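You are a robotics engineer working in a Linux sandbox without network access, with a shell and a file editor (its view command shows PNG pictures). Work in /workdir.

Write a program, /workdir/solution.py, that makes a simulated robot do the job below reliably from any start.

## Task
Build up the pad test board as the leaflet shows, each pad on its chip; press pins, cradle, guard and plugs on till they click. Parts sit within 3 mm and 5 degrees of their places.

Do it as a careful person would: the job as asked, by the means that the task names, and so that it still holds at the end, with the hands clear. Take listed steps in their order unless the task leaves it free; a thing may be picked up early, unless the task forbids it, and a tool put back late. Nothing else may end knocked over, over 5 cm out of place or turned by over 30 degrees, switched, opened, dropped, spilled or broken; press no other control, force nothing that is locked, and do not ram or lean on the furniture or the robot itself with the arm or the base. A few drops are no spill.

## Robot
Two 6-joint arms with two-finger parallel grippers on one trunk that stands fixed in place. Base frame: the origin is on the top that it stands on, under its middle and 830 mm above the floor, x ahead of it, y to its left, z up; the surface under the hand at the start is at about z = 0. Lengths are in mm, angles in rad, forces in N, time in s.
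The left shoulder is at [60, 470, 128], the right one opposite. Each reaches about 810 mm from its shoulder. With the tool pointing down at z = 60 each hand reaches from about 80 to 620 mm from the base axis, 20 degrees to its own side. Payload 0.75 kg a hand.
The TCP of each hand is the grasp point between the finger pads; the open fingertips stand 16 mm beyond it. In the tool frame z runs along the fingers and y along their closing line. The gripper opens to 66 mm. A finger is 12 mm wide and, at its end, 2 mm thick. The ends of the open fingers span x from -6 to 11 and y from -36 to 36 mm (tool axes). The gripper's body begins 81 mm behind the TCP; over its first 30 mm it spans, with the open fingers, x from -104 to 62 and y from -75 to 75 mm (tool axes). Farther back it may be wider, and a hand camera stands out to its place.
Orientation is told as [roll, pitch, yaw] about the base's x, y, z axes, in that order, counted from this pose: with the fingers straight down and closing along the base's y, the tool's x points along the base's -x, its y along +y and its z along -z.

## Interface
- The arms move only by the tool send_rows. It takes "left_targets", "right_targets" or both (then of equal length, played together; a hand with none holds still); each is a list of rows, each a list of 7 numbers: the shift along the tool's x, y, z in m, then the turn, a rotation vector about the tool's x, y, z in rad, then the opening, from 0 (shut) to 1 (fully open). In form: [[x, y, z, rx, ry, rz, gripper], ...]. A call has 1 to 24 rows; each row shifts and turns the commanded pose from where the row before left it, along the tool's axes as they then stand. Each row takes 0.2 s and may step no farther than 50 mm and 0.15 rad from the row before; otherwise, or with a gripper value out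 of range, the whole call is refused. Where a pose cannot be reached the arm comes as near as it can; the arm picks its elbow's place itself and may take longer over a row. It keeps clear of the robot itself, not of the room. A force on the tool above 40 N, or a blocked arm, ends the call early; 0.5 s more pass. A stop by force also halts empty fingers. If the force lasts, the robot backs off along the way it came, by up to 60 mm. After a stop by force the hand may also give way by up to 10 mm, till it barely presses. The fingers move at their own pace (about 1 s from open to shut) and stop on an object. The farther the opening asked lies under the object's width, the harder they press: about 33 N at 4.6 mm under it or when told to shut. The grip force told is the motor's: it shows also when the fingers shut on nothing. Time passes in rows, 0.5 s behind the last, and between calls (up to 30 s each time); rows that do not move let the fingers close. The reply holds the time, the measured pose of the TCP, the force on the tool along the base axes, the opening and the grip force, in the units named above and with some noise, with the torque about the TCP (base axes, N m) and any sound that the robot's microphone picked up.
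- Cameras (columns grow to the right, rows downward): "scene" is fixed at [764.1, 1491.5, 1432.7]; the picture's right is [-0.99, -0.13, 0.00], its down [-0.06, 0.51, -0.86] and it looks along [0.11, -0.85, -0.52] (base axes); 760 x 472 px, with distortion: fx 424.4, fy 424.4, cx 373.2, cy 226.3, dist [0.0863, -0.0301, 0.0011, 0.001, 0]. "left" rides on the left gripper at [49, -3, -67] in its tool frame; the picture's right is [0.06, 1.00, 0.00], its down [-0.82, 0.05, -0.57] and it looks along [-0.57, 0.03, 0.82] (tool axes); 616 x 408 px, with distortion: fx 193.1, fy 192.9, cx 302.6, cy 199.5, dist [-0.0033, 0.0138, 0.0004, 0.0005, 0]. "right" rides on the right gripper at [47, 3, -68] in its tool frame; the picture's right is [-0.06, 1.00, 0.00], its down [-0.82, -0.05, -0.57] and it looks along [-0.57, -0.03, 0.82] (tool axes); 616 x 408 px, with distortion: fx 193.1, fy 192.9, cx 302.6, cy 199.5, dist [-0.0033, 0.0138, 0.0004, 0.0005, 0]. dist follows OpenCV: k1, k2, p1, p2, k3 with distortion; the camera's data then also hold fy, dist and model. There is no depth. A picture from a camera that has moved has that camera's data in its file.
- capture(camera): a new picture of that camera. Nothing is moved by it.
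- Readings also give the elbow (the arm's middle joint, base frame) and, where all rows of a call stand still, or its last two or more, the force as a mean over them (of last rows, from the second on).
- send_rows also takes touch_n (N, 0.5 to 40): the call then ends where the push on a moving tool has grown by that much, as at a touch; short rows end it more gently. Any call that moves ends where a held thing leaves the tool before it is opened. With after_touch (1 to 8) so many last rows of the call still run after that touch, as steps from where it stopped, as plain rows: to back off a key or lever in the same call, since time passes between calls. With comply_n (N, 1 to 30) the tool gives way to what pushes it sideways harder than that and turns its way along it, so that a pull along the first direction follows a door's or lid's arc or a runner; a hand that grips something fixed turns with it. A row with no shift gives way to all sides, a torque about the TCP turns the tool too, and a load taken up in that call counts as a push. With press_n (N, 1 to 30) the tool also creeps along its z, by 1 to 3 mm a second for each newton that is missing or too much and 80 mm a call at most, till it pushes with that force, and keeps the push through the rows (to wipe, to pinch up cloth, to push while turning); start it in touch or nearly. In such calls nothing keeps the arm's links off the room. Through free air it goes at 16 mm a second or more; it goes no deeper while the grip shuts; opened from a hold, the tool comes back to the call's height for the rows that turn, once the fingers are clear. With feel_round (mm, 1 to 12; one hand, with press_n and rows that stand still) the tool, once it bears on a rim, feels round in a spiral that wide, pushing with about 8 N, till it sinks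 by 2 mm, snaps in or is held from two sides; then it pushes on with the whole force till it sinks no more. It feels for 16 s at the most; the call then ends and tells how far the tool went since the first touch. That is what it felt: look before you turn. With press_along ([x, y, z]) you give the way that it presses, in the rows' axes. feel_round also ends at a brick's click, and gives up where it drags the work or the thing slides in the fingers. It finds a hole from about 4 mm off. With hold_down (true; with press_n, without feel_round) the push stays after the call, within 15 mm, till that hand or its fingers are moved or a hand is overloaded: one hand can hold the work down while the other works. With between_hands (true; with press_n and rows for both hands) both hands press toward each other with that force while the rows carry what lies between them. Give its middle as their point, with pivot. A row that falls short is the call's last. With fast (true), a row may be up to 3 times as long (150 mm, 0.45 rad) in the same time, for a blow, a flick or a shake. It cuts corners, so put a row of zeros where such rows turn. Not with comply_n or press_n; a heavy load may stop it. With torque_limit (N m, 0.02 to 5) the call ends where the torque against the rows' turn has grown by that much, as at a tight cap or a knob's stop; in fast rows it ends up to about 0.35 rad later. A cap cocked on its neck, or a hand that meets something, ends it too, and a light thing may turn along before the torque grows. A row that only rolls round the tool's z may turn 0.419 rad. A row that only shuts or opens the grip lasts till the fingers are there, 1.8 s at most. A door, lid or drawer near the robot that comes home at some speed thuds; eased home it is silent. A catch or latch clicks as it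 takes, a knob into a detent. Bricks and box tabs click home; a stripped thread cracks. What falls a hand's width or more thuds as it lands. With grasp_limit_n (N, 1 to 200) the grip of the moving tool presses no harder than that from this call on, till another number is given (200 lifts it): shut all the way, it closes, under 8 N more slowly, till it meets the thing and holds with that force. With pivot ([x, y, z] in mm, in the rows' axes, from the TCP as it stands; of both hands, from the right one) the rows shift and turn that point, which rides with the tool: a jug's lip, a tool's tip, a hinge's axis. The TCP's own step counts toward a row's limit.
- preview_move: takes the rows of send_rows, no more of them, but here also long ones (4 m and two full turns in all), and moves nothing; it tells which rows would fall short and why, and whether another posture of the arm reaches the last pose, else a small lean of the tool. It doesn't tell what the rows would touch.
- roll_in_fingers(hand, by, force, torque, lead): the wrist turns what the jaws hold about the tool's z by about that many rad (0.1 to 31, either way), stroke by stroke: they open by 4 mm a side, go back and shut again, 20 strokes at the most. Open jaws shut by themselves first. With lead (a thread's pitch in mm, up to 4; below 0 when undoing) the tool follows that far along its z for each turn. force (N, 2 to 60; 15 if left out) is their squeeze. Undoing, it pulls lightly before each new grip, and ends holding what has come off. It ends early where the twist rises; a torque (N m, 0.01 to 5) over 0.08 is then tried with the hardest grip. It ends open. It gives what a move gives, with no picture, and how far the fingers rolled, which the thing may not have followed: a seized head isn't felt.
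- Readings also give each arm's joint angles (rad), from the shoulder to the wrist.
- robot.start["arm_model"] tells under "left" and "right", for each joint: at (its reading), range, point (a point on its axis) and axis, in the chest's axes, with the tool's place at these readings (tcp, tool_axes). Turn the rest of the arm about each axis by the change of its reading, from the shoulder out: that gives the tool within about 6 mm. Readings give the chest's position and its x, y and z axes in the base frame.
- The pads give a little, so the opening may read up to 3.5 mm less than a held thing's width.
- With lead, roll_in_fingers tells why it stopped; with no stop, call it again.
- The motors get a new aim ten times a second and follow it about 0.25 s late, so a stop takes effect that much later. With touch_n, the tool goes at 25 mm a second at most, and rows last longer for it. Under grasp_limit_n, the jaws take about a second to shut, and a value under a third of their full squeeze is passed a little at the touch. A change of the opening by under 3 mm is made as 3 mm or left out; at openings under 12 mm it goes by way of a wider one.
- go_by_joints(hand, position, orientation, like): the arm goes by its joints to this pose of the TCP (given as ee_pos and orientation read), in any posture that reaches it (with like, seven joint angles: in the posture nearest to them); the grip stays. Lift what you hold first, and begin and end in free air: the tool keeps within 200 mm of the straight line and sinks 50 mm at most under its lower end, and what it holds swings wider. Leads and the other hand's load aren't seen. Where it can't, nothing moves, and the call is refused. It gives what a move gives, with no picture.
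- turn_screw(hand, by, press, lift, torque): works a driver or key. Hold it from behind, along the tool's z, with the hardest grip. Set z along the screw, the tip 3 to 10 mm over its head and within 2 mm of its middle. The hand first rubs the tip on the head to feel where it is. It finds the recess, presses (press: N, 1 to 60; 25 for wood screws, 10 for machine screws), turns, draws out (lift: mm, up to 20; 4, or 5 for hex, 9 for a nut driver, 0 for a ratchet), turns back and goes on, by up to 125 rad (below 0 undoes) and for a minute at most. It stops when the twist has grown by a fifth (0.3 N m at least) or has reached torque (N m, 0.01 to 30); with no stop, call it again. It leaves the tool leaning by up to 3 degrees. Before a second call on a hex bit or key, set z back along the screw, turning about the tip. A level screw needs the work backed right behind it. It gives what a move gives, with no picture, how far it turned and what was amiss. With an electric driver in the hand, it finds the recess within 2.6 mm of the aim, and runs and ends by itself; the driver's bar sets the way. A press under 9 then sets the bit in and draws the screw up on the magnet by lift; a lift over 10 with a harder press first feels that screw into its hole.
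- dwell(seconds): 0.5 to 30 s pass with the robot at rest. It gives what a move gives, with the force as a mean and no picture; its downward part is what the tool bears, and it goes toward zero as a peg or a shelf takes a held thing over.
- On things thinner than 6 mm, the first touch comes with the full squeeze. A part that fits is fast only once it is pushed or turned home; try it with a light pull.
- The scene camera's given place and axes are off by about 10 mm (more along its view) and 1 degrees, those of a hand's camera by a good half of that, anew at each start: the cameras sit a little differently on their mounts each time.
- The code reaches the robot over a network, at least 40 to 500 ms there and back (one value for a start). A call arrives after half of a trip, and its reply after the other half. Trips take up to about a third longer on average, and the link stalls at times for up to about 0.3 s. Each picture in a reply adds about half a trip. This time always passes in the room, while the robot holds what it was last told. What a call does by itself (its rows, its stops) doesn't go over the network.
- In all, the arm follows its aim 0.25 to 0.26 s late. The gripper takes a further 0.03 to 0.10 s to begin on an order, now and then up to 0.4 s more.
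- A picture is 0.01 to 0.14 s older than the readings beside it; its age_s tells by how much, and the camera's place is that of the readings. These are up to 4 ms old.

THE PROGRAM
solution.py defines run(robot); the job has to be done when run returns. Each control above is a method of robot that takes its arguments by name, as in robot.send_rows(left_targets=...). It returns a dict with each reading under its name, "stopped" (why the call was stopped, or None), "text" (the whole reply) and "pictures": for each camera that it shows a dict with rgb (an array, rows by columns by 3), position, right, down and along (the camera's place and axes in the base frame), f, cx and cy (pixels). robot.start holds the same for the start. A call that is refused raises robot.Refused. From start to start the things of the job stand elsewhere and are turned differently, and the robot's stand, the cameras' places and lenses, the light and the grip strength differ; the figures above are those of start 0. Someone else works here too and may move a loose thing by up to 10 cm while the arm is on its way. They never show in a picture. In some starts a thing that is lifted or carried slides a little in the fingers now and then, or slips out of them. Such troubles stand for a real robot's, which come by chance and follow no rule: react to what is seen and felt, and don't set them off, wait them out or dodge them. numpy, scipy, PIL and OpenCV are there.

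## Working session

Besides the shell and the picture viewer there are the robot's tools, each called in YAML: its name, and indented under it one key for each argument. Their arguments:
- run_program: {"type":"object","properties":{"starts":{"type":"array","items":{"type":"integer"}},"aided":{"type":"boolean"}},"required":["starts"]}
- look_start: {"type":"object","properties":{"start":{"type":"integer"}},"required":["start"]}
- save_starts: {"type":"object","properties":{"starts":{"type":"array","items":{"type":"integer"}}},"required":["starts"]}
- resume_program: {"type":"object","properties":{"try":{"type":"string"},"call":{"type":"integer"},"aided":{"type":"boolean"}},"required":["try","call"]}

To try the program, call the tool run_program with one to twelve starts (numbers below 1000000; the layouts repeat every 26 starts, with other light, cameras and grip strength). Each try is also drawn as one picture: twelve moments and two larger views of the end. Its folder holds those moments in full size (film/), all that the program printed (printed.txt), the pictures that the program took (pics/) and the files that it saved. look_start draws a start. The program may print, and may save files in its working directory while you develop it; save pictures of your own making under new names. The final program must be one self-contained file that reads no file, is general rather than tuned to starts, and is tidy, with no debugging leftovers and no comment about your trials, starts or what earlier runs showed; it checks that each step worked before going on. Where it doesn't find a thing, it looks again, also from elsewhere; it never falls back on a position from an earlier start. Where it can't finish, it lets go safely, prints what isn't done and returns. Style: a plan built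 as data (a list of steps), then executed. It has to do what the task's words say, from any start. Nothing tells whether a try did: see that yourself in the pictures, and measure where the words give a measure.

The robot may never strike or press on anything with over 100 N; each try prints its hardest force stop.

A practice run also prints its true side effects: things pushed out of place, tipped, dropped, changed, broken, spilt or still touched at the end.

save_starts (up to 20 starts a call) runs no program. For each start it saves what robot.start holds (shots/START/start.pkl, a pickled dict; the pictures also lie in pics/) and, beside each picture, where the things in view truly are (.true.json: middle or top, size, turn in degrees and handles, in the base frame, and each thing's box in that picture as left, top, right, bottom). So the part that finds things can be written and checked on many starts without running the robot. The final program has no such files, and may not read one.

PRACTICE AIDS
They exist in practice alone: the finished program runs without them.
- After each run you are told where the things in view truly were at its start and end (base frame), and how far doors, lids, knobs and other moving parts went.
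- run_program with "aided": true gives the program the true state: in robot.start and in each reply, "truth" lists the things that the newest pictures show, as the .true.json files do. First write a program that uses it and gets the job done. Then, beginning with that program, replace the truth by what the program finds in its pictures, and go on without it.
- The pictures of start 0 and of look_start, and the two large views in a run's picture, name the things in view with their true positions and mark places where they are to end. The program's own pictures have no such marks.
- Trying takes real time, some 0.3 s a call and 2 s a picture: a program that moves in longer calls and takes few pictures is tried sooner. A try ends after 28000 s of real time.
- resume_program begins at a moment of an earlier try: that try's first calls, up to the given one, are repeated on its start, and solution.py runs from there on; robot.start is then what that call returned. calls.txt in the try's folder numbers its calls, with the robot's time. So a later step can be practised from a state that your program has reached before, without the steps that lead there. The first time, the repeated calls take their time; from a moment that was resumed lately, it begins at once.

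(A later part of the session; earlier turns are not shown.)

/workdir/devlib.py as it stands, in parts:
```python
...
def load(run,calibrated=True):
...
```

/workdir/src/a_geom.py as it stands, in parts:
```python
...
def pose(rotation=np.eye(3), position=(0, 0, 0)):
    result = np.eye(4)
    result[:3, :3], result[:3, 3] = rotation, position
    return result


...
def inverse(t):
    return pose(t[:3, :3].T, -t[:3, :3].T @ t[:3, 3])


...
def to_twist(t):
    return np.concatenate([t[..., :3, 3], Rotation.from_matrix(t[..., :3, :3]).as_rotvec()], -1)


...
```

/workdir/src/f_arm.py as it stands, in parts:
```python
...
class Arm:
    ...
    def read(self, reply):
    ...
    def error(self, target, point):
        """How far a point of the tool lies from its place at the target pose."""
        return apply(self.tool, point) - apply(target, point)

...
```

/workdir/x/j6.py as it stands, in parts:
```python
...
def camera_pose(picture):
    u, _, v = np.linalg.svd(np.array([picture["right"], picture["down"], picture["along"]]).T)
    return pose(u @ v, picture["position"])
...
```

```bash
cd /workdir; cat > t30.py <<'E'
exec(open('devlib.py').read())
import pickle
np.set_printoptions(precision=2,suppress=True,linewidth=200)
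for run in('008_start2',):
  L=pickle.load(open(f'runs/{run}/log.pkl','rb')); st=L[0]
  def tool(r,n): return pose(Rotation.from_euler('xyz',r[n+'_orientation']).as_matrix()@DOWNWARD,r[n+'_ee_pos'])
  for n in('left',):
    m0=inverse(tool(st,n))@camera_pose(st['pictures'][n])
    for e in L[1:]:
        tag,hand,rd,cap=e[:4]
        if hand==n:
            T=tool(rd,n); C=camera_pose(cap['pictures'][n])
            print(tag,rd[n+'_opening'],np.array(rd[n+'_orientation']),(inverse(T)@C)[:3,3]-m0[:3,3], C[:3,3]-(T@m0)[:3,3], to_twist(inverse(T@m0)@C)[3:]/DEG)
E
python t30.py
```

```text
cal 66.0 [ 0.27 -0.03 -2.05] [-0.75 -1.75 -0.26] [-1.91  0.13 -0.2 ] [ 0.11 -0.01  0.02]
cal 66.0 [-0.12 -0.03 -2.47] [-1.13 -1.64  0.07] [-1.9   0.58  0.17] [ 0.17 -0.03 -0.01]
cal 66.0 [-0.42 -0.19 -1.43] [ 0.01 -1.34 -0.03] [-1.22 -0.05  0.57] [0.11 0.05 0.05]
cal 66.0 [ 0.04 -0.58 -2.38] [-0.97 -2.21 -0.03] [-2.14  1.02  0.48] [ 0.19 -0.08  0.04]
cal 66.0 [-0.21 -0.52 -0.58] [ 0.53 -1.16 -0.73] [-1.32 -0.31  0.57] [0.02 0.13 0.12]
cal 66.0 [-0.41 -0.09 -0.38] [ 0.18 -0.36 -0.41] [-0.28 -0.07  0.5 ] [0.04 0.   0.04]
cal 66.0 [-0.12  0.1   0.82] [-0.43  0.66 -0.32] [-0.19  0.8   0.19] [-0.09 -0.13  0.02]
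cal 66.0 [-0.38 -0.32  0.49] [-0.15 -0.09 -0.44] [-0.03  0.07  0.46] [-0.08 -0.03  0.07]
cal 66.0 [ 0.1  -0.36 -1.01] [-0.14 -1.31 -0.67] [-1.19 -0.68  0.55] [0.1  0.04 0.16]
cal 66.0 [ 0.1  -0.38 -1.05] [ 0.4  -1.45 -0.62] [-1.58 -0.28  0.29] [0.02 0.08 0.11]
cal 66.0 [-0.29 -0.18 -1.38] [-0.26 -1.51 -0.08] [-1.37 -0.43  0.54] [0.12 0.12 0.04]
cal 66.0 [ 0.03 -0.69 -1.36] [ 0.24 -1.58 -0.42] [-1.65  0.08  0.13] [0.09 0.02 0.09]
cal 66.0 [-0.12 -0.75 -1.5 ] [ 0.19 -1.61 -0.62] [-1.57  0.57  0.47] [0.12 0.07 0.06]
cal 66.0 [-0.08 -0.23 -0.59] [ 0.28 -0.73 -0.47] [-0.71 -0.36  0.45] [0.01 0.07 0.09]
cal 66.0 [-0.27  0.11  0.61] [-0.42  0.32 -0.29] [0.14 0.56 0.15] [-0.07 -0.04  0.08]
cal 66.0 [-0.06 -0.62 -0.97] [ 0.   -1.05 -0.81] [-1.12 -0.15  0.7 ] [ 0.1  -0.01  0.11]
cal 66.0 [-0.4  -0.23 -0.62] [ 0.43 -0.53 -0.6 ] [-0.63  0.14  0.64] [0.05 0.02 0.09]
cal 66.0 [-0.32 -0.56 -1.48] [-0.13 -1.48 -0.15] [-1.37  0.08  0.59] [0.12 0.05 0.04]
cal 66.0 [ 0.2  -0.48 -1.49] [ 0.03 -1.5  -0.56] [-1.59  0.02  0.21] [0.05 0.   0.11]
cal 66.0 [-0.19  0.18  0.74] [-0.46 -0.13 -0.25] [0.43 0.28 0.19] [-0.07 -0.02 -0.02]
cal 66.0 [-0.41  0.22  0.85] [-0.8   0.58 -0.4 ] [ 0.02  1.07 -0.04] [-0.1  -0.08 -0.02]
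cal 66.0 [-0.08  0.33  0.02] [ 0.17 -0.14  0.09] [-0.18 -0.15 -0.02] [-0.06  0.04  0.08]
cal 66.0 [ 0.11 -0.26 -1.73] [-0.41 -1.72 -0.51] [-1.8  -0.03  0.41] [0.07 0.   0.08]
cal 66.0 [-0.16  0.01 -0.74] [ 0.31 -1.12 -0.21] [-0.95 -0.59  0.38] [0.01 0.06 0.09]
cal 66.0 [ 0.11 -0.55 -1.76] [-0.69 -1.74 -0.45] [-1.83 -0.11  0.57] [0.15 0.03 0.08]
cal 66.0 [ 0.38 -0.25 -2.08] [-0.59 -1.75 -0.62] [-1.91  0.4   0.08] [ 0.12 -0.02  0.03]
cal 66.0 [ 0.09 -0.44 -1.72] [-0.38 -1.7  -0.35] [-1.75 -0.    0.33] [0.18 0.01 0.07]
cal 66.0 [-0.38 -0.52 -1.35] [-0.05 -1.54 -0.25] [-1.39  0.05  0.72] [ 0.    0.09 -0.13]
cal 66.0 [-0.26 -0.32 -0.74] [ 0.15 -1.22 -0.32] [-0.99 -0.58  0.54] [-0.    0.03  0.13]
cal 66.0 [ 0.16  0.08 -0.76] [ 0.06 -0.97 -0.15] [-0.71 -0.67 -0.  ] [-0.    0.04 -0.02]
cal 66.0 [-0.05  0.18  0.67] [-0.66  0.22 -0.18] [0.39 0.6  0.04] [-0.1  -0.01 -0.02]
cal 66.0 [ 0.15 -0.24 -1.43] [-0.25 -1.33 -0.54] [-1.36 -0.35  0.38] [0.08 0.04 0.09]
cal 66.0 [ 0.2  -0.14 -0.41] [ 0.42 -0.18 -0.11] [-0.47 -0.02  0.01] [-0.03  0.05  0.09]
cal 66.0 [ 0.15 -0.13 -2.29] [-1.04 -1.94 -0.34] [-2.15  0.53  0.19] [ 0.11 -0.03 -0.01]
cal 66.0 [ 0.33 -0.67 -1.08] [ 0.02 -1.16 -1.12] [-1.5  -0.29  0.53] [0.06 0.05 0.1 ]
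cal 66.0 [-0.04 -0.44 -1.74] [-0.26 -1.5  -0.41] [-1.46  0.22  0.54] [ 0.11 -0.01  0.1 ]
finger 66.0 [-0.01  0.01 -0.01] [ 0.04 -0.07 -0.12] [-0.04 -0.07  0.12] [ 0.01 -0.02  0.04]
finger 52.9 [-0.01  0.01 -0.01] [ 0.11 -0.31 -0.41] [-0.1  -0.3   0.41] [0.   0.06 0.06]
finger 40.0 [-0.01  0.01 -0.01] [ 0.11  0.13 -0.22] [-0.1   0.13  0.22] [-0.03  0.01  0.  ]
finger 30.0 [-0.01  0.01 -0.  ] [ 0.14  0.09 -0.16] [-0.14  0.09  0.16] [-0.07  0.01  0.12]
finger 19.9 [-0.01  0.01 -0.  ] [ 0.2   0.02 -0.16] [-0.2   0.03  0.16] [-0.06 -0.04  0.09]
finger 10.0 [-0.01  0.01 -0.  ] [ 0.    0.05 -0.05] [-0.    0.05  0.05] [-0.    0.04  0.1 ]
finger 0.0 [-0.01  0.01 -0.  ] [0.2  0.09 0.04] [-0.2   0.09 -0.04] [-0.06 -0.02  0.08]
```

```bash
cd /workdir; for s in 23 14 2; do echo "--- $s"; grep -n -B7 -A2 -m1 'out of reach' runs/043_start$s/printed.txt | cut -c1-190; done
```

```text
--- 23
95-  #491 approach heat sink [0.78]
96-  #491   truth heat sink [262 -87 23] err [-1.04 0.72 0.23] tilt 0 
97-  #491 then Move 1.17 True
98-  #497 at 0.45 [0.01 -0.5 -0.47] 16.28 62 [8.4 -16 2.2]
99-  #498 shut 49.70
100-  #506 held 0.77 643 [0.52 0.19 0.06 0.47 -0.14 -0.04] [0.43 0.19 0.13]
101-  #506 board 0.67 384 [0.56 0.31 0.18 -0.46 0.82 -0.81]
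102:  #508 TEXT left left hand out of reach, approached as far as the arm can: row 14 (row 14: joint 6 at its end (1 is at the shoulder); sho
103-  #508 over False [67 31 145]
104-  #510 TEXT left left hand out of reach, approached as far as the arm can: row 9 (row 9: joint 6 at its end (1 is at the shoulder); short
--- 14
194-  #877 approach pin [0.62 0.35 0.06 0.04]
195-  #877   truth pin [191 181 6.47] err [-3.62 2.43 0.47] tilt 85 
196-  #877 then Move 0.73 True
197-  #894 at 1.17 [0.81 0.13 -0.84] 40.38 25 [-3.7 -6.6 2.2]
198-  #895 shut 12.40
199-  #906 held 0.65 61 [4.46 0.34 -2.48 0.48 -5.08 0.01] [3.33 0.29 -2.14]
200-  #906 board 0.72 1101 [0.01 0.1 -0.27 -0.07 0.14 -0.33]
201:  #907 TEXT left left hand out of reach, approached as far as the arm can: row 4 (row 4: joint 5 at its end (1 is at the shoulder); short
202-  #907 over False [-0.22 7.32 4.28]
203-  #909 held 0.62 61 [4.61 -0.15 -2.25 -0.19 -5.78 -0.03] [3.6 -0.2 -1.95]
--- 2
267-  #1205 STOPPED right stopped in row 5 (right hand): the force on the tool passed its limit at 40 N (the readings are from after the stop); the commanded pose is  [2.5 3.6 -0.3]
268-  #1205 over False [-76 -235 -60]
269-  #1205 in 0 -43.32 [-76 -235 -43]
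270-  #1205 pushed -43.32 0 [2.5 3.6 -0.3] [-76 -235 -43]
271-  #1214 board 0.73 477 [1.89 -4.5 0.92 0.14 0.02 1.22]
272-  #1214 mounted 0.25 3 [0 0 0 0 0 0]
273-press the second pin in: the pin doesn't sit right
274:  #1217 TEXT right right hand out of reach, approached as far as the arm can: row 11 (row 11: joint 4 at its end (1 is at the shoulder); sh
275-press the second pin in: the right arm was stopped: None
276-  #1218 TEXT right right hand out of reach, approached as far as the arm can: row 5 (row 5: joint 4 at its end (1 is at the shoulder); shor
```

```bash
cd /workdir; sed -n '250,268p' runs/043_start2/printed.txt | cut -c1-190; sed -n '203,225p' runs/043_start14/printed.txt | cut -c1-190; grep -h -m3 'out of reach' runs/04[0-3]*/calls.txt | head -3; grep -rh 'out of reach' runs/00[1-9]*/printed.txt | head -3 | cut -c1-600
```

```text
  #1130 in 14 14.07 [0.64 0.62 14]
  #1140 over True [0.11 -0.57 -0.23]
  #1154 over False [-1.2 -1.16 -1.47]
  #1158 in 15 14.01 [-0.79 0.78 14]
press the second pin in: the pin doesn't go in
  #1173 move pin Move right 0.85 True
  #1182 approach pin [0.69 0.35 0.26]
  #1182   truth pin [116 7.56 4.91] err [5.55 -2.44 -1.09] tilt 83 
  #1182 then Move 0.86 True
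  #1190 at 0.71 [0.77 -0.5 -0.39] 28.24 25 [0.5 1.4 4.8]
  #1191 shut 12.40
  #1200 held 0.47 60 [8.01 0.62 -1.15 0.6 -12 0.01] [7.12 0.63 -1.02]
  #1200 board 0.66 1251 [0.01 -0.22 0.27 -0.07 0.03 -0.05]
  #1201 STOPPED right stopped in row 16 (right hand): the force on the tool passed its limit at 51 N (the readings are from after the stop); the commanded pose is [-7.6 -4.5 0.9]
  #1201 over False [-32 -179 -50]
  #1203 held 0.44 57 [0.68 2.23 -1.27 1.99 -0.26 0.2] [0.23 2.24 -1.2]
  #1203 board 0.46 126 [-1.22 -1.38 1.78 -0.23 0.19 -0.71]
  #1205 STOPPED right stopped in row 5 (right hand): the force on the tool passed its limit at 40 N (the readings are from after the stop); the commanded pose is  [2.5 3.6 -0.3]
  #1205 over False [-76 -235 -60]
  #909 held 0.62 61 [4.61 -0.15 -2.25 -0.19 -5.78 -0.03] [3.6 -0.2 -1.95]
  #909 board 0.68 594 [0.42 0.33 0.51 0.19 -0.22 -0.15]
  #910 TEXT left left hand out of reach, approached as far as the arm can: row 1 (row 1: joint 5 at its end (1 is at the shoulder); short
  #910 over False [0.29 7.35 7.34]
  #911 TEXT left left hand out of reach, approached as far as the arm can: row 1 (row 1: joint 5 at its end (1 is at the shoulder); short
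  #911 in 0 22.92 [1.27 7.9 23]
  #917 TEXT left left hand out of reach, approached as far as the arm can: row 1 (row 1: joint 6 at its end (1 is at the shoulder); short
  #917 over False [64 54 -13]
  #919 held 0.38 57 [0.43 -0.54 -1.29 -0.52 -0.47 -0.06] [0.07 -0.55 -1.18]
  #919 board 0.74 222 [-1.73 -0.15 -1.13 -0.44 0.44 0.19]
  #920 TEXT left left hand out of reach, approached as far as the arm can: row 1 (row 1: joint 6 at its end (1 is at the shoulder); short
  #920 over False [65 51 -5.52]
  #921 TEXT left left hand out of reach, approached as far as the arm can: row 1 (row 1: joint 6 at its end (1 is at the shoulder); short
  #921 in 1 10.23 [64 51 10]
  #922 TEXT left left hand out of reach, approached as far as the arm can: row 1 (row 1: joint 6 at its end (1 is at the shoulder); short
  #922 pushed 10.32 0 [13 -23 -1] [64 51 10]
  #927 board 0.76 158 [0.97 0.12 0.22 -0.4 -0.69 0.58]
  #927 mounted 0.12 78 [-1.28 1.71 -0 -0 0 0]
press the third pin in: the pin doesn't sit right
  #930 move pin Move right 0.00 True
  #938 approach pin [0.28 0.15 0.1 0.06]
press the third pin in: the pin isn't where it was
  #942 move pin Push left 6.51 False
left hand out of reach, approached as far as the arm can: row 3 (row 3: the arm is stretched; short by 37.0 mm and 0.0 rad)
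chest axes: [[1.0, 0.0, 0.0], [0.0, 1.0, 0.0], [0.0, 0.0, 1.0]] ['stopped', 'text', 'time', 'left_ee_pos', 'left_orientation', 'left_ft_force', 'left_wrist_torque', 'left_opening', 'left_gripper_force', 'left_joint angles', 'left_elbow', 'left hand out of reach, approached as far as the arm can', 'right_ee_pos', 'right_orientation', 'right_ft_force', 'right_wrist_torque', 'right_opening', 'right_gripper_force', 'right_joint angles', 'right_elbow', "left joints allow a turn about the tool's z of", 'chest position', 'chest axes', 'truth', 'pictures'] []
```

```bash
cd /workdir
for s in 11 23; do echo "--- $s"; awk '/^== \[2\]/,/^== \[3\]/' runs/043_start$s/printed.txt | cut -c1-150; done; awk '/^== \[5\]/,0' runs/043_start11/printed.txt | cut -c1-150 | head -40
```

```text
--- 11
== [2] find the parts call 193 t=391
  #297 heat sink [0.75]
  #297   truth heat sink [200 -155 24] err [-3.92 -0.61 0.64] tilt 0 
  #297 cradle [0.72 0.11]
  #297   truth cradle [574 73 18] err [-5.44 0.38 -0.68] tilt 7 
  #297 guard [0.68 0.24]
  #297   truth guard [715 211 13] err [-6.28 1.41 0.69] tilt 9 
  #297 fan [0.6 0.6 0.08 0.06 0.03 0.01]
  #306  closer 0.64
  #306   truth fan [438 154 16] err [-5.01 0.66 -1.55] tilt 5 
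  #312  closer 0.75
  #312   truth fan [575 340 19] err [-6.3 0.52 0.51] tilt 0 
  #312 blue pad [0.78 0.31 0.27 0.23]
  #312   truth blue pad [216 -230 19] err [-2.69 0.28 0.46] tilt 1 
  #312 yellow pad [0.84 0.76 0.58 0.3]
  #312   truth yellow pad [315 46 20] err [32 262 2] tilt 3 !!!
  #312 pink pad [0.77 0.42 0.26 0.21]
  #312   truth pink pad [280 -216 18] err [-2.96 -0.11 0.13] tilt 2 
  #312 red plug [0.73 0.26 0.26 0.25 0.22]
  #312   truth red plug [486 130 14] err [-5.59 -0.53 0.07] tilt 90 
  #312 orange plug [0.65 0.39 0.35 0.34 0.27]
  #312   truth orange plug [629 269 15] err [-5.85 0.98 0.81] tilt 91 
  #312 pin [0.76 0.65 0.61 0.53 0.4 0.39 0.34 0.3]
  #312   truth pin [244 -84 14] err [-4.21 0.61 -0.1] tilt 84 
  #312   truth pin [169 -109 14] err [-4.8 -1.25 0.05] tilt 85 
  #321  closer 0.18
  #327  closer 0.28
  #336  closer 0.51
  #336   truth pin [362 -4.85 25] err [114 80 11] tilt 92 !!!
  #345  closer 0.28
  #351  closer 0.65
  #351   truth pin [87 -228 8.87] err [-2.81 -0.6 -0.13] tilt 95 
  #351 white plug [0.7 0.48 0.47 0.43 0.42]
  #351   truth white plug [383 244 7.95] err [-6.17 -0.81 1.95] tilt 88 
  #351 ok 315s
== [3] lay the blue pad on its chip call 351 t=705
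--- 23
== [2] find the parts call 192 t=467
  #294 heat sink [0.82]
  #294   truth heat sink [262 -87 23] err [-0.99 1.32 0.21] tilt 0 
  #294 cradle [0.86 0.38]
  #294   truth cradle [608 208 19] err [2.22 -2.21 -0.77] tilt 0 
  #294 guard [0.86]
  #294   truth guard [707 297 16] err [2.76 -3.05 -0.36] tilt 0 
  #294 fan [0.65 0.64 0.05 0.03 0.01 0]
  #294   truth fan [650 430 20] err [3.88 -2.76 1.52] tilt 2 
  #294   truth fan [525 226 19] err [2.24 -2.31 0.94] tilt 1 
  #294 blue pad [0.78 0.33 0.32 0.25 0.09]
  #294   truth blue pad [310 -147 20] err [-1.11 0.85 0.7] tilt 1 
  #294 yellow pad [0.92 0.6 0.4 0.36]
  #294   truth yellow pad [259 -187 21] err [-1.04 1.75 1.11] tilt 0 
  #294 pink pad [0.84 0.47 0.25 0.03]
  #294   truth pink pad [361 -107 18] err [-1.33 -0.02 0.38] tilt 2 
  #294 red plug [0.57 0.54 0.42 0.42 0.29]
  #304  closer 0.11
  #310  closer 0.45
  #310   truth red plug [449 19 18] err [-37 -265 4.49] tilt 89 !!!
  #310 orange plug [0.65 0.58 0.51 0.48 0.46]
  #310   truth orange plug [488 282 13] err [2.37 -2.06 -1.25] tilt 88 
  #310 pin [0.76 0.72 0.68 0.64 0.48 0.45 0.33 0.31]
  #310   truth pin [235 50 7.06] err [0.95 0.76 1.06] tilt 82 
  #310   truth pin [122 -162 6.87] err [-1.25 2.23 0.87] tilt 82 
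  #310   truth pin [294 35 15] err [0.85 0.38 1.45] tilt 84 
  #310   truth pin [156 -98 15] err [-0.89 2.03 0.52] tilt 82 
  #310 white plug [0.56 0.52 0.49 0.46 0.45]
  #316  closer 0.63
  #316   truth white plug [746 206 7.66] err [2.49 -4 0.66] tilt 89 
  #316 ok 282s
== [3] lay the blue pad on its chip call 316 t=775
== [5] lay the yellow pad on its chip call 459 t=862
  #461 move yellow pad Move left 4.19 True
  #469 approach yellow pad [0.64]
  #469   truth yellow pad [318 47 25] err [-30 23 -5.08] tilt 13 !!!
  #469 then Move 1.22 True
  #474 at 0.64 [0.48 0.38 -0.59] 4.54 36 [0.1 -0.5 6.4]
  #475 shut 26.00
lay the yellow pad on its chip: the yellow pad isn't between the fingers
  #496 yellow pad [0.39 0.28 0.26 0.22 0.12]
  #505  closer 0.56
  #505   truth yellow pad [319 47 29] err [-31 24 -0.63] tilt 12 !!!
  #507 move yellow pad Move left 0.03 True
  #516 approach yellow pad [0.69]
  #516   truth yellow pad [317 48 29] err [-33 25 -1.08] tilt 6 !!!
  #516 then Move 0.06 True
  #524 at -0.71 [0.21 0.18 0.71] 3.70 36 [-5.1 6.3 -1.7]
  #525 shut 0.00
lay the yellow pad on its chip: the yellow pad isn't between the fingers
  #547 yellow pad [0.57 0.31 0.28 0.24]
  #556  closer 0.69
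  #556   truth yellow pad [321 48 31] err [-29 25 0.77] tilt 5 !!!
  #558 move yellow pad Move left 0.16 True
  #567 approach yellow pad [0.73]
  #567   truth yellow pad [316 48 25] err [-34 25 -5.4] tilt 8 !!!
  #567 then Move 0.18 True
  #572 at -0.37 [0.15 -0.2 0.33] 16.33 36 [-1.1 0 4.2]
  #573 shut 26.00
lay the yellow pad on its chip: the yellow pad isn't between the fingers
  #594 yellow pad [0.51 0.28 0.26 0.19 0.03]
  #603  closer 0.55
  #603   truth yellow pad [319 46 27] err [-31 23 -3.09] tilt 11 !!!
  #605 move yellow pad Move left 0.27 True
  #614 approach yellow pad [0.5 0.13]
  #614   truth yellow pad [318 46 33] err [-32 23 2.67] tilt 5 !!!
  #614 then Move 0.38 True
  #621 at 0.45 [0.36 -0.66 -0.37] 6.49 36 [4.2 -7.7 1.7]
  #622 shut 0.00
lay the yellow pad on its chip: the yellow pad isn't between the fingers
  #643 yellow pad [0.55 0.34 0.25 0.21 0.18]
  #652  closer 0.59
```

```bash
cd /workdir; cat src/i_plan.py; cat devlib.py vv.py
```

```text
# ---------------------------------------------------------------- plan views

class PlanView:
    """Many pictures laid over each other, as if seen from straight above."""

    def __init__(self, shots, low, high, step, bench):
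        self.shots, self.low, self.step, self.layers = shots, np.array(low, float), step, {}
        self.screens = [thing for thing in bench.things if thing.kind in (LEAFLET, SIGN)]
        x, y = (np.arange(self.low[k] + 3.5 * step, high[k] + 4 * step, 8 * step) for k in (0, 1))
        self.ground = np.stack([*np.meshgrid(x, y), np.zeros((len(y), len(x)))], -1)
        self.ground[..., 2] = ndimage.uniform_filter(bench.level(self.ground), 2)

    def layer(self, height):
        """The colours and the edges (doubled direction times clearness) of what lies that high over the ground."""
        if height not in self.layers:
            total = np.zeros((*np.multiply(self.ground.shape[:2], 8), 6), np.float32)
            for shot in self.shots:
                self._add(total, shot, self.ground + height * UP)
            total[..., :5] /= total[..., 5:] + 1e-4
            self.layers[height] = total[..., :3], total[..., 3:5]
        return self.layers[height]

    def _add(self, total, shot, knots):
        pixels, sight = shot.project(knots), shot.camera[:3, 3] - knots
        distance = norm(sight, axis=-1)
        seen = shot.shows(pixels) & (sight[..., 2] > 0.45 * distance)
        for thing in self.screens:
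            back = inverse(thing.pose)
            seen[seen] &= ~thing.kind.shape.hides(apply(back, shot.camera[:3, 3]), apply(back, knots[seen]), -12)
        if not seen.any():
            return
        rows, columns = (slice(k.min(), k.max() + 1) for k in np.nonzero(seen))
        weight = (seen * (sight[..., 2] / distance) ** 4 * (300 / distance) ** 2)[rows, columns]
        grid = cv2.resize(pixels[rows, columns].astype(np.float32), None, fx=8, fy=8)
        weight = np.maximum(2 * cv2.resize(np.float32(weight > 0), None, fx=8, fy=8) - 1, 0) * cv2.resize(
            np.float32(weight), None, fx=8, fy=8)
        weight *= cv2.remap(np.uint8(shot.free), grid, None, cv2.INTER_NEAREST)
        colour = cv2.remap(shot.smooth, grid, None, cv2.INTER_LINEAR, borderMode=cv2.BORDER_REPLICATE)
        dx, dy = (cv2.Sobel(colour, -1, k, 1 - k, scale=1 / 8) for k in (1, 0))
        mean = np.full((1, 3), 1 / 3)
        xx, yy, xy = (cv2.transform(product, mean) for product in (dx * dx, dy * dy, dx * dy))
        clear = weight / (xx + yy + np.square(0.04 * (cv2.transform(colour, mean) + 25)))
        total[8 * rows.start:8 * rows.stop, 8 * columns.start:8 * columns.stop] += np.dstack(
            [colour * weight[..., None], (xx - yy) * clear, 2 * xy * clear, weight])

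    def footprint(self, solids, where, image, low):
        """Paint the boxes of a thing at this pose into a plan image whose corner lies at low."""
        for box in solids:
            corners = apply(where, lattice(*((a, b, 2) for a, b in box.T)))[:, :2]
            cells = cv2.convexHull(np.rint((corners - low) / self.step * 16).astype(np.int32))
            cv2.fillConvexPoly(image, cells, 1, shift=4)
        return image

    def search(self, kind, rest, taken):
        """Scores and poses at which a thing that lies as rest tells would explain the edges and colours."""
        points, tangents = kind.shape.outline(apply(inverse(rest), 5000 * UP))
        points, tangents = apply(rest, points), tangents @ rest[:3, :3].T
        points, tangents = (each[np.abs(tangents[:, 2]) < 0.6] for each in (points, tangents))
        upright_rod = kind.round and abs(rest[2, 2]) > 0.9
        heights = np.array([28] if upright_rod else kind.levels)
        levels = heights[np.abs(points[:, 2:] - heights).argmin(1)]
        radius = int((norm(points[:, :2], axis=1).max() + 14) / self.step)
        sweep = 0 if upright_rod else 2 * np.pi / (1 if kind.round else len(kind.turns))
        colour = self.layer(heights[0])[0]
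        covered, blank = np.zeros(colour.shape[:2], np.float32), np.zeros((2 * radius + 1,) * 2, np.float32)
        for thing in taken:
            tall = thing.kind.solids[:, 1, 2] > thing.kind.ground + 6.5 + kind.rise
            self.footprint(thing.kind.solids[tall], thing.pose, covered, self.low)
        if kind.paint:
            black = kind.paint == "black"
            match = cv2.dilate(colour_match(kind.paint, colour), self.disc(3.5 * black))
            near, far = self.disc(8 if black else 3), self.disc(12 if black else 8)
        down, across = np.indices(blank.shape) - radius
        found = []
        for yaw in np.linspace(0, sweep, int(sweep * radius / 3) + 1, endpoint=False):
            cells = np.rint(apply(turn("z", yaw), points)[:, 1::-1] / self.step).astype(int) + radius
            doubled = 2 * (np.arctan2(tangents[:, 1], tangents[:, 0]) + yaw) + np.pi
            score = 0
            for level in heights:
                for channel, wave in enumerate((np.cos, np.sin)):
                    kernel = blank.copy()
                    np.add.at(kernel, tuple(cells[levels == level].T), wave(doubled[levels == level]) / len(points))
                    score = score + correlate(self.layer(level)[1][..., channel], kernel)
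            if kind.paint:
                inside = self.footprint(kind.solids, turn("z", yaw) @ rest, blank.copy(), -radius * self.step)
                around = cv2.dilate(inside, far) - cv2.dilate(inside, near)
                left = down * np.cos(yaw) > across * np.sin(yaw)
                own, *sides = (correlate(match, area / area.sum()) for area in (inside, around * left, around * ~left))
                score *= np.sqrt(np.clip(own - np.maximum(*sides) + 0.15, 0, 1))
            peaks = np.argwhere((score == cv2.dilate(score, np.ones((5, 5)))) & (score > 0.05) & (covered == 0))
            for row, column in peaks[np.argsort(-score[tuple(peaks.T)])[:12]]:
                x, y = self.low + self.step * np.array([column, row])
                found.append((score[row, column], flat(x, y, self.ground[row // 8, column // 8, 2], yaw) @ rest))
        return found

    def clutter(self, kind, where):
        """The share of sharp edges on the ground that a thing at this pose would cover; glare has none."""
        edges = norm(self.layer(0)[1], axis=2)
        sharp = cv2.morphologyEx(edges, cv2.MORPH_TOPHAT, np.ones((5, 5))) > 0.35
        under = self.footprint(kind.solids, where, 0 * edges, self.low) > 0
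        return np.mean(sharp[under]) if under.any() else 1.0

    def disc(self, radius):
        return cv2.getStructuringElement(cv2.MORPH_ELLIPSE, (int(2 * radius / self.step) | 1,) * 2)

    def suggest(self, kind, taken, count, apart, lever=0):
        """The best scores and poses for a kind that differ by more than apart mm, at lever mm from the middle."""
        found = [each for rest in kind.rests for each in self.search(kind, rest, taken)]
        return distinct(found, kind.middle + lever * np.vstack([np.eye(3), -np.eye(3)]), apart, count)


def distinct(found, points, apart, count):
    """The best of the scored poses that carry the points to different places."""
    kept, places = [], np.zeros((0, len(points), 3))
    for score, where in sorted(found, key=lambda pair: -pair[0]):
        place = apply(where, points)
        if len(kept) < count and (norm(places - place, axis=2).max(1) > apart).all():
            kept, places = kept + [(score, where)], np.vstack([places, [place]])
    return kept


def correlate(image, kernel):
    return cv2.filter2D(image, -1, kernel, borderType=cv2.BORDER_CONSTANT)


def colour_match(paint, colour):
    """How well colours (rows, columns, rgb) suit a paint; a step of 1 is a clear difference."""
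    hue, saturation, value = np.moveaxis(cv2.cvtColor(np.float32(colour), cv2.COLOR_RGB2HSV), -1, 0)
    if paint == "black":
        return 2 * np.log(120 / (value + 8))
    if paint == "white":
        return 3 * np.log(value + 8) - 6 * np.maximum(saturation - 0.15, 0)
    first, last, least = paint
    astray = np.abs(wrap((hue - (first + last) / 2) * DEG)) / DEG - (last - first) / 2
    washed_out = (least < 0.15) * 0.4 * ramp(np.min(colour, -1), 235, 250)
    return np.float32(np.maximum(ramp(astray, 8, 0) * ramp(saturation, least / 2, least), washed_out))
import glob,os
_src=open('/workdir/x/dbg0.py').read()+'RESUME=None;QUIET=0\n'+''.join(open(f).read() for f in sorted(glob.glob('/workdir/src/*.py')))+open('/workdir/x/dbg1.py').read()
exec(compile(_src,'SRC','exec'))
import pickle
from dev import zoom,save,pics,camT
def draw(shot,items,sc=3,box=None,grid=0):
    px=[shot.project(apply(w,shot.outline(s,w)[0])) for s,w in items]
    if box is None:
        a=np.vstack(px); 
        if len(a)==0: a=np.array([[0,0],[616,408]])
        box=(max(0,int(a[:,0].min())-15),max(0,int(a[:,1].min())-15),min(616,int(a[:,0].max())+15),min(408,int(a[:,1].max())+15))
    o=zoom(shot.rgb,box,sc,grid)
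    for p in px:
        for u,v in p: cv2.circle(o,(int(((u-box[0]+.5)*sc-.5)*8),int(((v-box[1]+.5)*sc-.5)*8)),8,(255,0,255),-1,cv2.LINE_AA,3)
    return o
def fit_params(make,par,free,views,reaches=(4,3,2,1.5,1.5),sigma=None,verbose=True):
    """views: list of [shot,pose]; joint fit of params and per-view poses"""
    par=dict(par)
    for reach in reaches:
        base=make(par); alts=[make({**par,k:par[k]+1e-3}) for k in free]
        J=[];O=[];W=[]; n=len(free)+6*len(views)
        for i,(shot,w) in enumerate(views):
            tc=inverse(shot.camera)@w; eye=inverse(tc)[:3,3]
            pts,tan=base.edges(eye); ok=~base.hides(eye,pts)&shot.shows(shot.pixels(apply(tc,pts)))
            px,nr=shot.normals(tc,pts[ok],tan[ok]); off,st=shot.crossings(px,nr,reach)
            j=np.zeros((ok.sum(),n))
            for k,a in enumerate(alts):
                q=a.edges(eye)[0]
                if len(q)!=len(pts): continue
                j[:,k]=((shot.pixels(apply(tc,q[ok]))-px)*nr).sum(1)/1e-3
            for k,s in enumerate(np.eye(6)*1e-4): j[:,len(free)+6*i+k]=((shot.pixels(apply(tc@from_twist(s),pts[ok]))-px)*nr).sum(1)/1e-4
            J.append(j);O.append(off);W.append(np.clip((st-.015)/.05,0,1))
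        J=np.vstack(J);O=np.concatenate(O);W=np.concatenate(W); x=np.zeros(n)
        D=np.diag(np.r_[np.ones(len(free))*.3,np.tile(1/np.square(spread(30,10) if sigma is None else sigma),len(views))])
        for s in(1,.6,.4,.3,.3):
            w=W/(1+((O-J@x)/max(s*reach,.5))**2)**2; H=J.T@(J*w[:,None])+D; x=np.linalg.solve(H,J.T@(w*O))
        for k,name in enumerate(free): par[name]+=x[k]
        for i,v in enumerate(views): v[1]=v[1]@from_twist(x[len(free)+6*i:][:6])
    sd=np.sqrt(np.diag(np.linalg.inv(H)))*.5
    if verbose: print(' '.join(f'{k}={par[k]:.2f}({sd[i]:.2f})' for i,k in enumerate(free)), 'score',(W*np.exp(-.5*((O-J@x)/.7)**2)).mean())
    return par
def unpack(d):
    s=Shot.__new__(Shot); s.__dict__.update(d); s.smooth=cv2.GaussianBlur(s.rgb.astype(np.float32),(0,0),.6); s.blockers=[]; return s
def crop(s,P,half,size=300,gamma=.6,upright=True):
    """virtual camera aimed at P, upright"""
    C=s.camera[:3,3]; z=unit(np.array(P)-C); x=unit(np.cross(z,UP)); y=np.cross(z,x); g=np.linspace(-half,half,size)
    X=np.array(P)+g[None,:,None]*x+g[:,None,None]*y
    o=cv2.remap(s.rgb,s.project(X).astype(np.float32),None,cv2.INTER_CUBIC)
    return (255*(o/255.)**gamma).astype(np.uint8)
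np.set_printoptions(linewidth=200,suppress=True,precision=2)
class _R: pass
def load(run,calibrated=True):
    d=pickle.load(open(glob.glob(f'/workdir/runs/{run}/data.pkl')[-1],'rb')); r=_R(); r.start=d['start']
    arms={h:Arm(r,h) for h in('left','right')}
    for a,(l,lens,lf) in zip(arms.values(),d['cal']):
        a.lens_fit=lf; a.lens=lf[0]
        if calibrated: a.link.__dict__.update(l); a.lens=lens
    shots=[]
    for l in d['log']:
        a=arms[l['hand']]; a.opening=l['opening']; p=dict(l['picture']); p['rgb']=cv2.imdecode(p['rgb'],1)
        s=Shot(p,a,l['q']); s.tag=l['tag']; s.at=l.get('at'); s.truth=l['truth']; shots.append(s)
    d['truth']=[t for t in d['truth'] if 'size' in t]; d['arms']=list(arms.values()); d['shots']=shots; d['robot']=r
    return d
def true(d,name): return [t for t in d['truth'] if t['name']==name]
def ortho(s,W,z,half,res=1,grid=20):
    g=np.arange(-half,half,res); X=np.stack([*np.meshgrid(g,-g),np.full((len(g),)*2,z)],-1); px=s.project(apply(W,X))
    o=cv2.remap(s.rgb,px.astype(np.float32),None,cv2.INTER_CUBIC); o[~s.shows(px,0)]//=3
    if grid:
        for v in np.arange(-(half//grid)*grid,half,grid):
            p=int((v+half)/res); cv2.line(o,(p,0),(p,6),(255,255,0)); cv2.line(o,(0,p),(6,p),(255,255,0))
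            if v%(2*grid)==0: cv2.putText(o,str(int(v)),(p-10,18),0,.35,(255,255,0)); cv2.putText(o,str(int(-v)),(8,p+4),0,.35,(255,255,0))
    return o
ALL=[os.path.basename(os.path.dirname(f)) for f in sorted(glob.glob('/workdir/runs/01[89]_*/data.pkl'),key=lambda f:int(f.split('start')[1].split('/')[0]))]
KINDS={k.name:k for k in list(globals().values()) if isinstance(k,Kind)}
def scene(r):
    d=load(r); things,cal=pickle.load(open('/workdir/v/big.pkl','rb'))[r]; sc=Scene(d['arms'])
    for a,(l,lens,lf) in zip(sc.arms,cal): a.link.__dict__.update(l); a.lens=lens; a.q=np.array([-0.09,-0.22,1.48,0,1.78,-0.35])
    for s in d['shots']: s.refresh()
    sc.things+=[Thing(KINDS[n],w) for n,w in things if n!='camera post']; sc.board=sc.of(BOARD)[0]; return d,sc
import json
def state(run,tag='end'): return undump(f'/workdir/runs/{run}/state_{tag}.pkl')[0]
def run_pics(run): return sorted(glob.glob(f'/workdir/runs/{run}/pics/*_[lr]*.png'),key=lambda f:int(os.path.basename(f).split('_')[0]))
def pic_shot(sc,f,opening=66):
    p=json.load(open(f[:-3]+'json')); p['rgb']=cv2.imread(f)[...,::-1]; a=sc.arms['right' in os.path.basename(f)]; a.opening=opening
    return Shot(p,a,a.told.solve(camera_pose(p)@inverse(a.mount))[0])
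def why(sc,th,where=None,opening=None,n=3):
    k=th.kind; where=th.pose if where is None else where; lying=k.round and abs(where[2,2])<.95
    tools=upright(k,where)@(k.turns[::12] if lying else k.turns)@np.array([h.pose for h in k.holds])[:,None]
    names=['ground','robot']+[t.kind.name for t in sc.things if t is not th]
    for arm in sc.arms:
        q,r=arm.link.solve(tools); ok=within_reach(q,r)&(tools[...,2,2]<-.45); idx=np.argwhere(ok)
        if not len(idx): print('  ',arm.name,'out of reach',r.min().round()); continue
        room=sc.room(arm,q[ok],opening or k.width+6,[th]); room[:,0]+=2.5
        for i in np.argsort(-room.min(1))[:n]:
            print('  ',arm.name,'hold',idx[i],'lean',int(np.degrees(np.arccos(-tools[tuple(idx[i])][2,2]))),[(names[j],round(float(room[i,j]),1)) for j in np.argsort(room[i])[:3]])
def planmap(sc,extra=(),pts=(),s=0.55):
    img=np.full((int(1300*s),int(1100*s),3),255,np.uint8); P=lambda p:np.rint(np.c_[(p[:,0]+150)*s,(650-p[:,1])*s]).astype(np.int32)
    for t in list(sc.things)+list(extra):
        B=list(t.kind.solids)+([np.array([-t.kind.size/2,t.kind.size/2])] if 'tray' in t.kind.name else [])
        for b in B: cv2.polylines(img,[cv2.convexHull(P(apply(t.pose,lattice(*((a,c,2) for a,c in b.T)))))],True,(255,0,0) if t in extra else (0,0,0))
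    for p in pts: cv2.circle(img,tuple(P(np.array([p]))[0].tolist()),1,(0,160,0),-1)
    return img
from devlib import *
# usage: vv.py run call [call...]  -> v/vv.png   (raw and fitted crops)
V=undump(glob.glob(f'runs/{sys.argv[1]}/views.pkl')[0]); T=[]
for call,kind,where,shots in V:
    if str(call) in sys.argv[2:]:
        for s in shots[-int(os.environ.get('N',1)):]:
            c=s.project(apply(where,kind.middle)); d=norm(s.camera[:3,3]-apply(where,kind.middle)); h=int(np.clip(max(kind.size)*float(os.environ.get('Z',.8))*193/d+10,30,200))
            box=(int(np.clip(c[0]-h,0,616-2*h)),int(np.clip(c[1]-h,0,408-2*h))); box=(*box,box[0]+2*h,box[1]+2*h)
            s.blockers=[]; s.rgb=(255*(s.rgb/255)**float(os.environ.get('G',1))).astype(np.uint8)
            T.append(np.vstack([cv2.resize(zoom(s.rgb,box,4,0),(330,330)),cv2.resize(draw(s,[(kind.shape,where)],330/(2*h) ,box),(330,330))]))
cv2.imwrite('v/vv.png',np.hstack(T)[...,::-1])
```

```bash
cd /workdir; grep -n 'held' runs/043_start2/printed.txt | sed -n '12,30p' | cut -c1-120; grep -n 'held' runs/043_start14/printed.txt | sed -n '9,20p' | cut -c1-120
```

```text
150:  #673 held 0.92 96 [-0.54 0.2 -0.99 0.22 4.6 0.14] [-0.75 0.16 -0.47]
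153:  #678 held 0.91 95 [-0.72 0.03 -0.69 0.26 5.05 0.09] [-0.84 0 -0.38]
167:  #719 held 0.76 665 [-0.44 0.01 -6.21 -0.04 -0.07 -0.03] [-0.5 -0 -6.12]
182:  #778 held 0.60 59 [5.24 0.07 0.09 0.04 -6.92 -0] [4.21 -0.01 0.1]
185:  #782 held 0.68 59 [4.57 0.06 -0.58 0.41 -5.35 0.02] [3.41 -0.03 -0.56]
200:  #843 held 0.53 58 [1.6 -0.38 -0.73 -0.52 -1.7 -0] [1.07 -0.37 -0.7]
203:  #850 held 0.52 58 [1.5 -0.45 -0.8 -0.59 -1.76 -0] [1.09 -0.45 -0.78]
208:  #875 held 0.51 57 [1.45 -0.6 -0.77 -0.74 -1.77 -0] [1.09 -0.59 -0.76]
261:  #1200 held 0.47 60 [8.01 0.62 -1.15 0.6 -12 0.01] [7.12 0.63 -1.02]
265:  #1203 held 0.44 57 [0.68 2.23 -1.27 1.99 -0.26 0.2] [0.23 2.24 -1.2]
281:== [] lay down what is held call 1219 t=2037
108:  #468 held 0.81 687 [-1.09 0.15 0.53 -0.07 0.66 -0.09] [-0.95 0.17 0.29]
129:  #565 held 0.52 59 [2.21 0.34 -1.17 0.3 -3.59 -0] [2.12 0.34 -1.17]
132:  #574 held 0.53 56 [2.39 0.19 -1.16 0.08 -3.89 -0.01] [2.3 0.18 -1.15]
148:  #627 held 0.61 63 [3.83 0.35 -1.43 0.25 -2.05 -0] [1.93 0.26 -1.36]
151:  #633 held 0.65 62 [4.64 0.47 -1.4 0.41 -2.43 0] [2.3 0.36 -1.32]
156:  #660 held 0.63 62 [4.68 0.35 -1.39 0.36 -2.4 -0] [2.29 0.23 -1.3]
199:  #906 held 0.65 61 [4.46 0.34 -2.48 0.48 -5.08 0.01] [3.33 0.29 -2.14]
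203:  #909 held 0.62 61 [4.61 -0.15 -2.25 -0.19 -5.78 -0.03] [3.6 -0.2 -1.95]
211:  #919 held 0.38 57 [0.43 -0.54 -1.29 -0.52 -0.47 -0.06] [0.07 -0.55 -1.18]
241:  #1025 held 0.46 55 [2.52 -0.17 0.81 -0.12 -3.09 0] [2.24 -0.19 0.92]
244:  #1029 held 0.49 56 [1.34 0.8 0.78 1.06 -1.89 0.03] [1.38 0.8 0.76]
249:  #1046 held 0.56 53 [3.75 -0.17 1.09 0.16 -5.17 -0.01] [3.54 -0.18 1.17]
```

```bash
cd /workdir; Z=0.7 G=0.7 python vv.py 043_start2 778 843 1200 && cp v/vv.png v/vv1.png; Z=0.7 G=0.7 python vv.py 043_start14 565 627 906; python - <<'E'
import cv2,numpy as np
cv2.imwrite('/workdir/v/vv.png',np.hstack([cv2.imread('/workdir/v/vv1.png'),cv2.imread('/workdir/v/vv.png')]))
E
```

```text
(no output)
```

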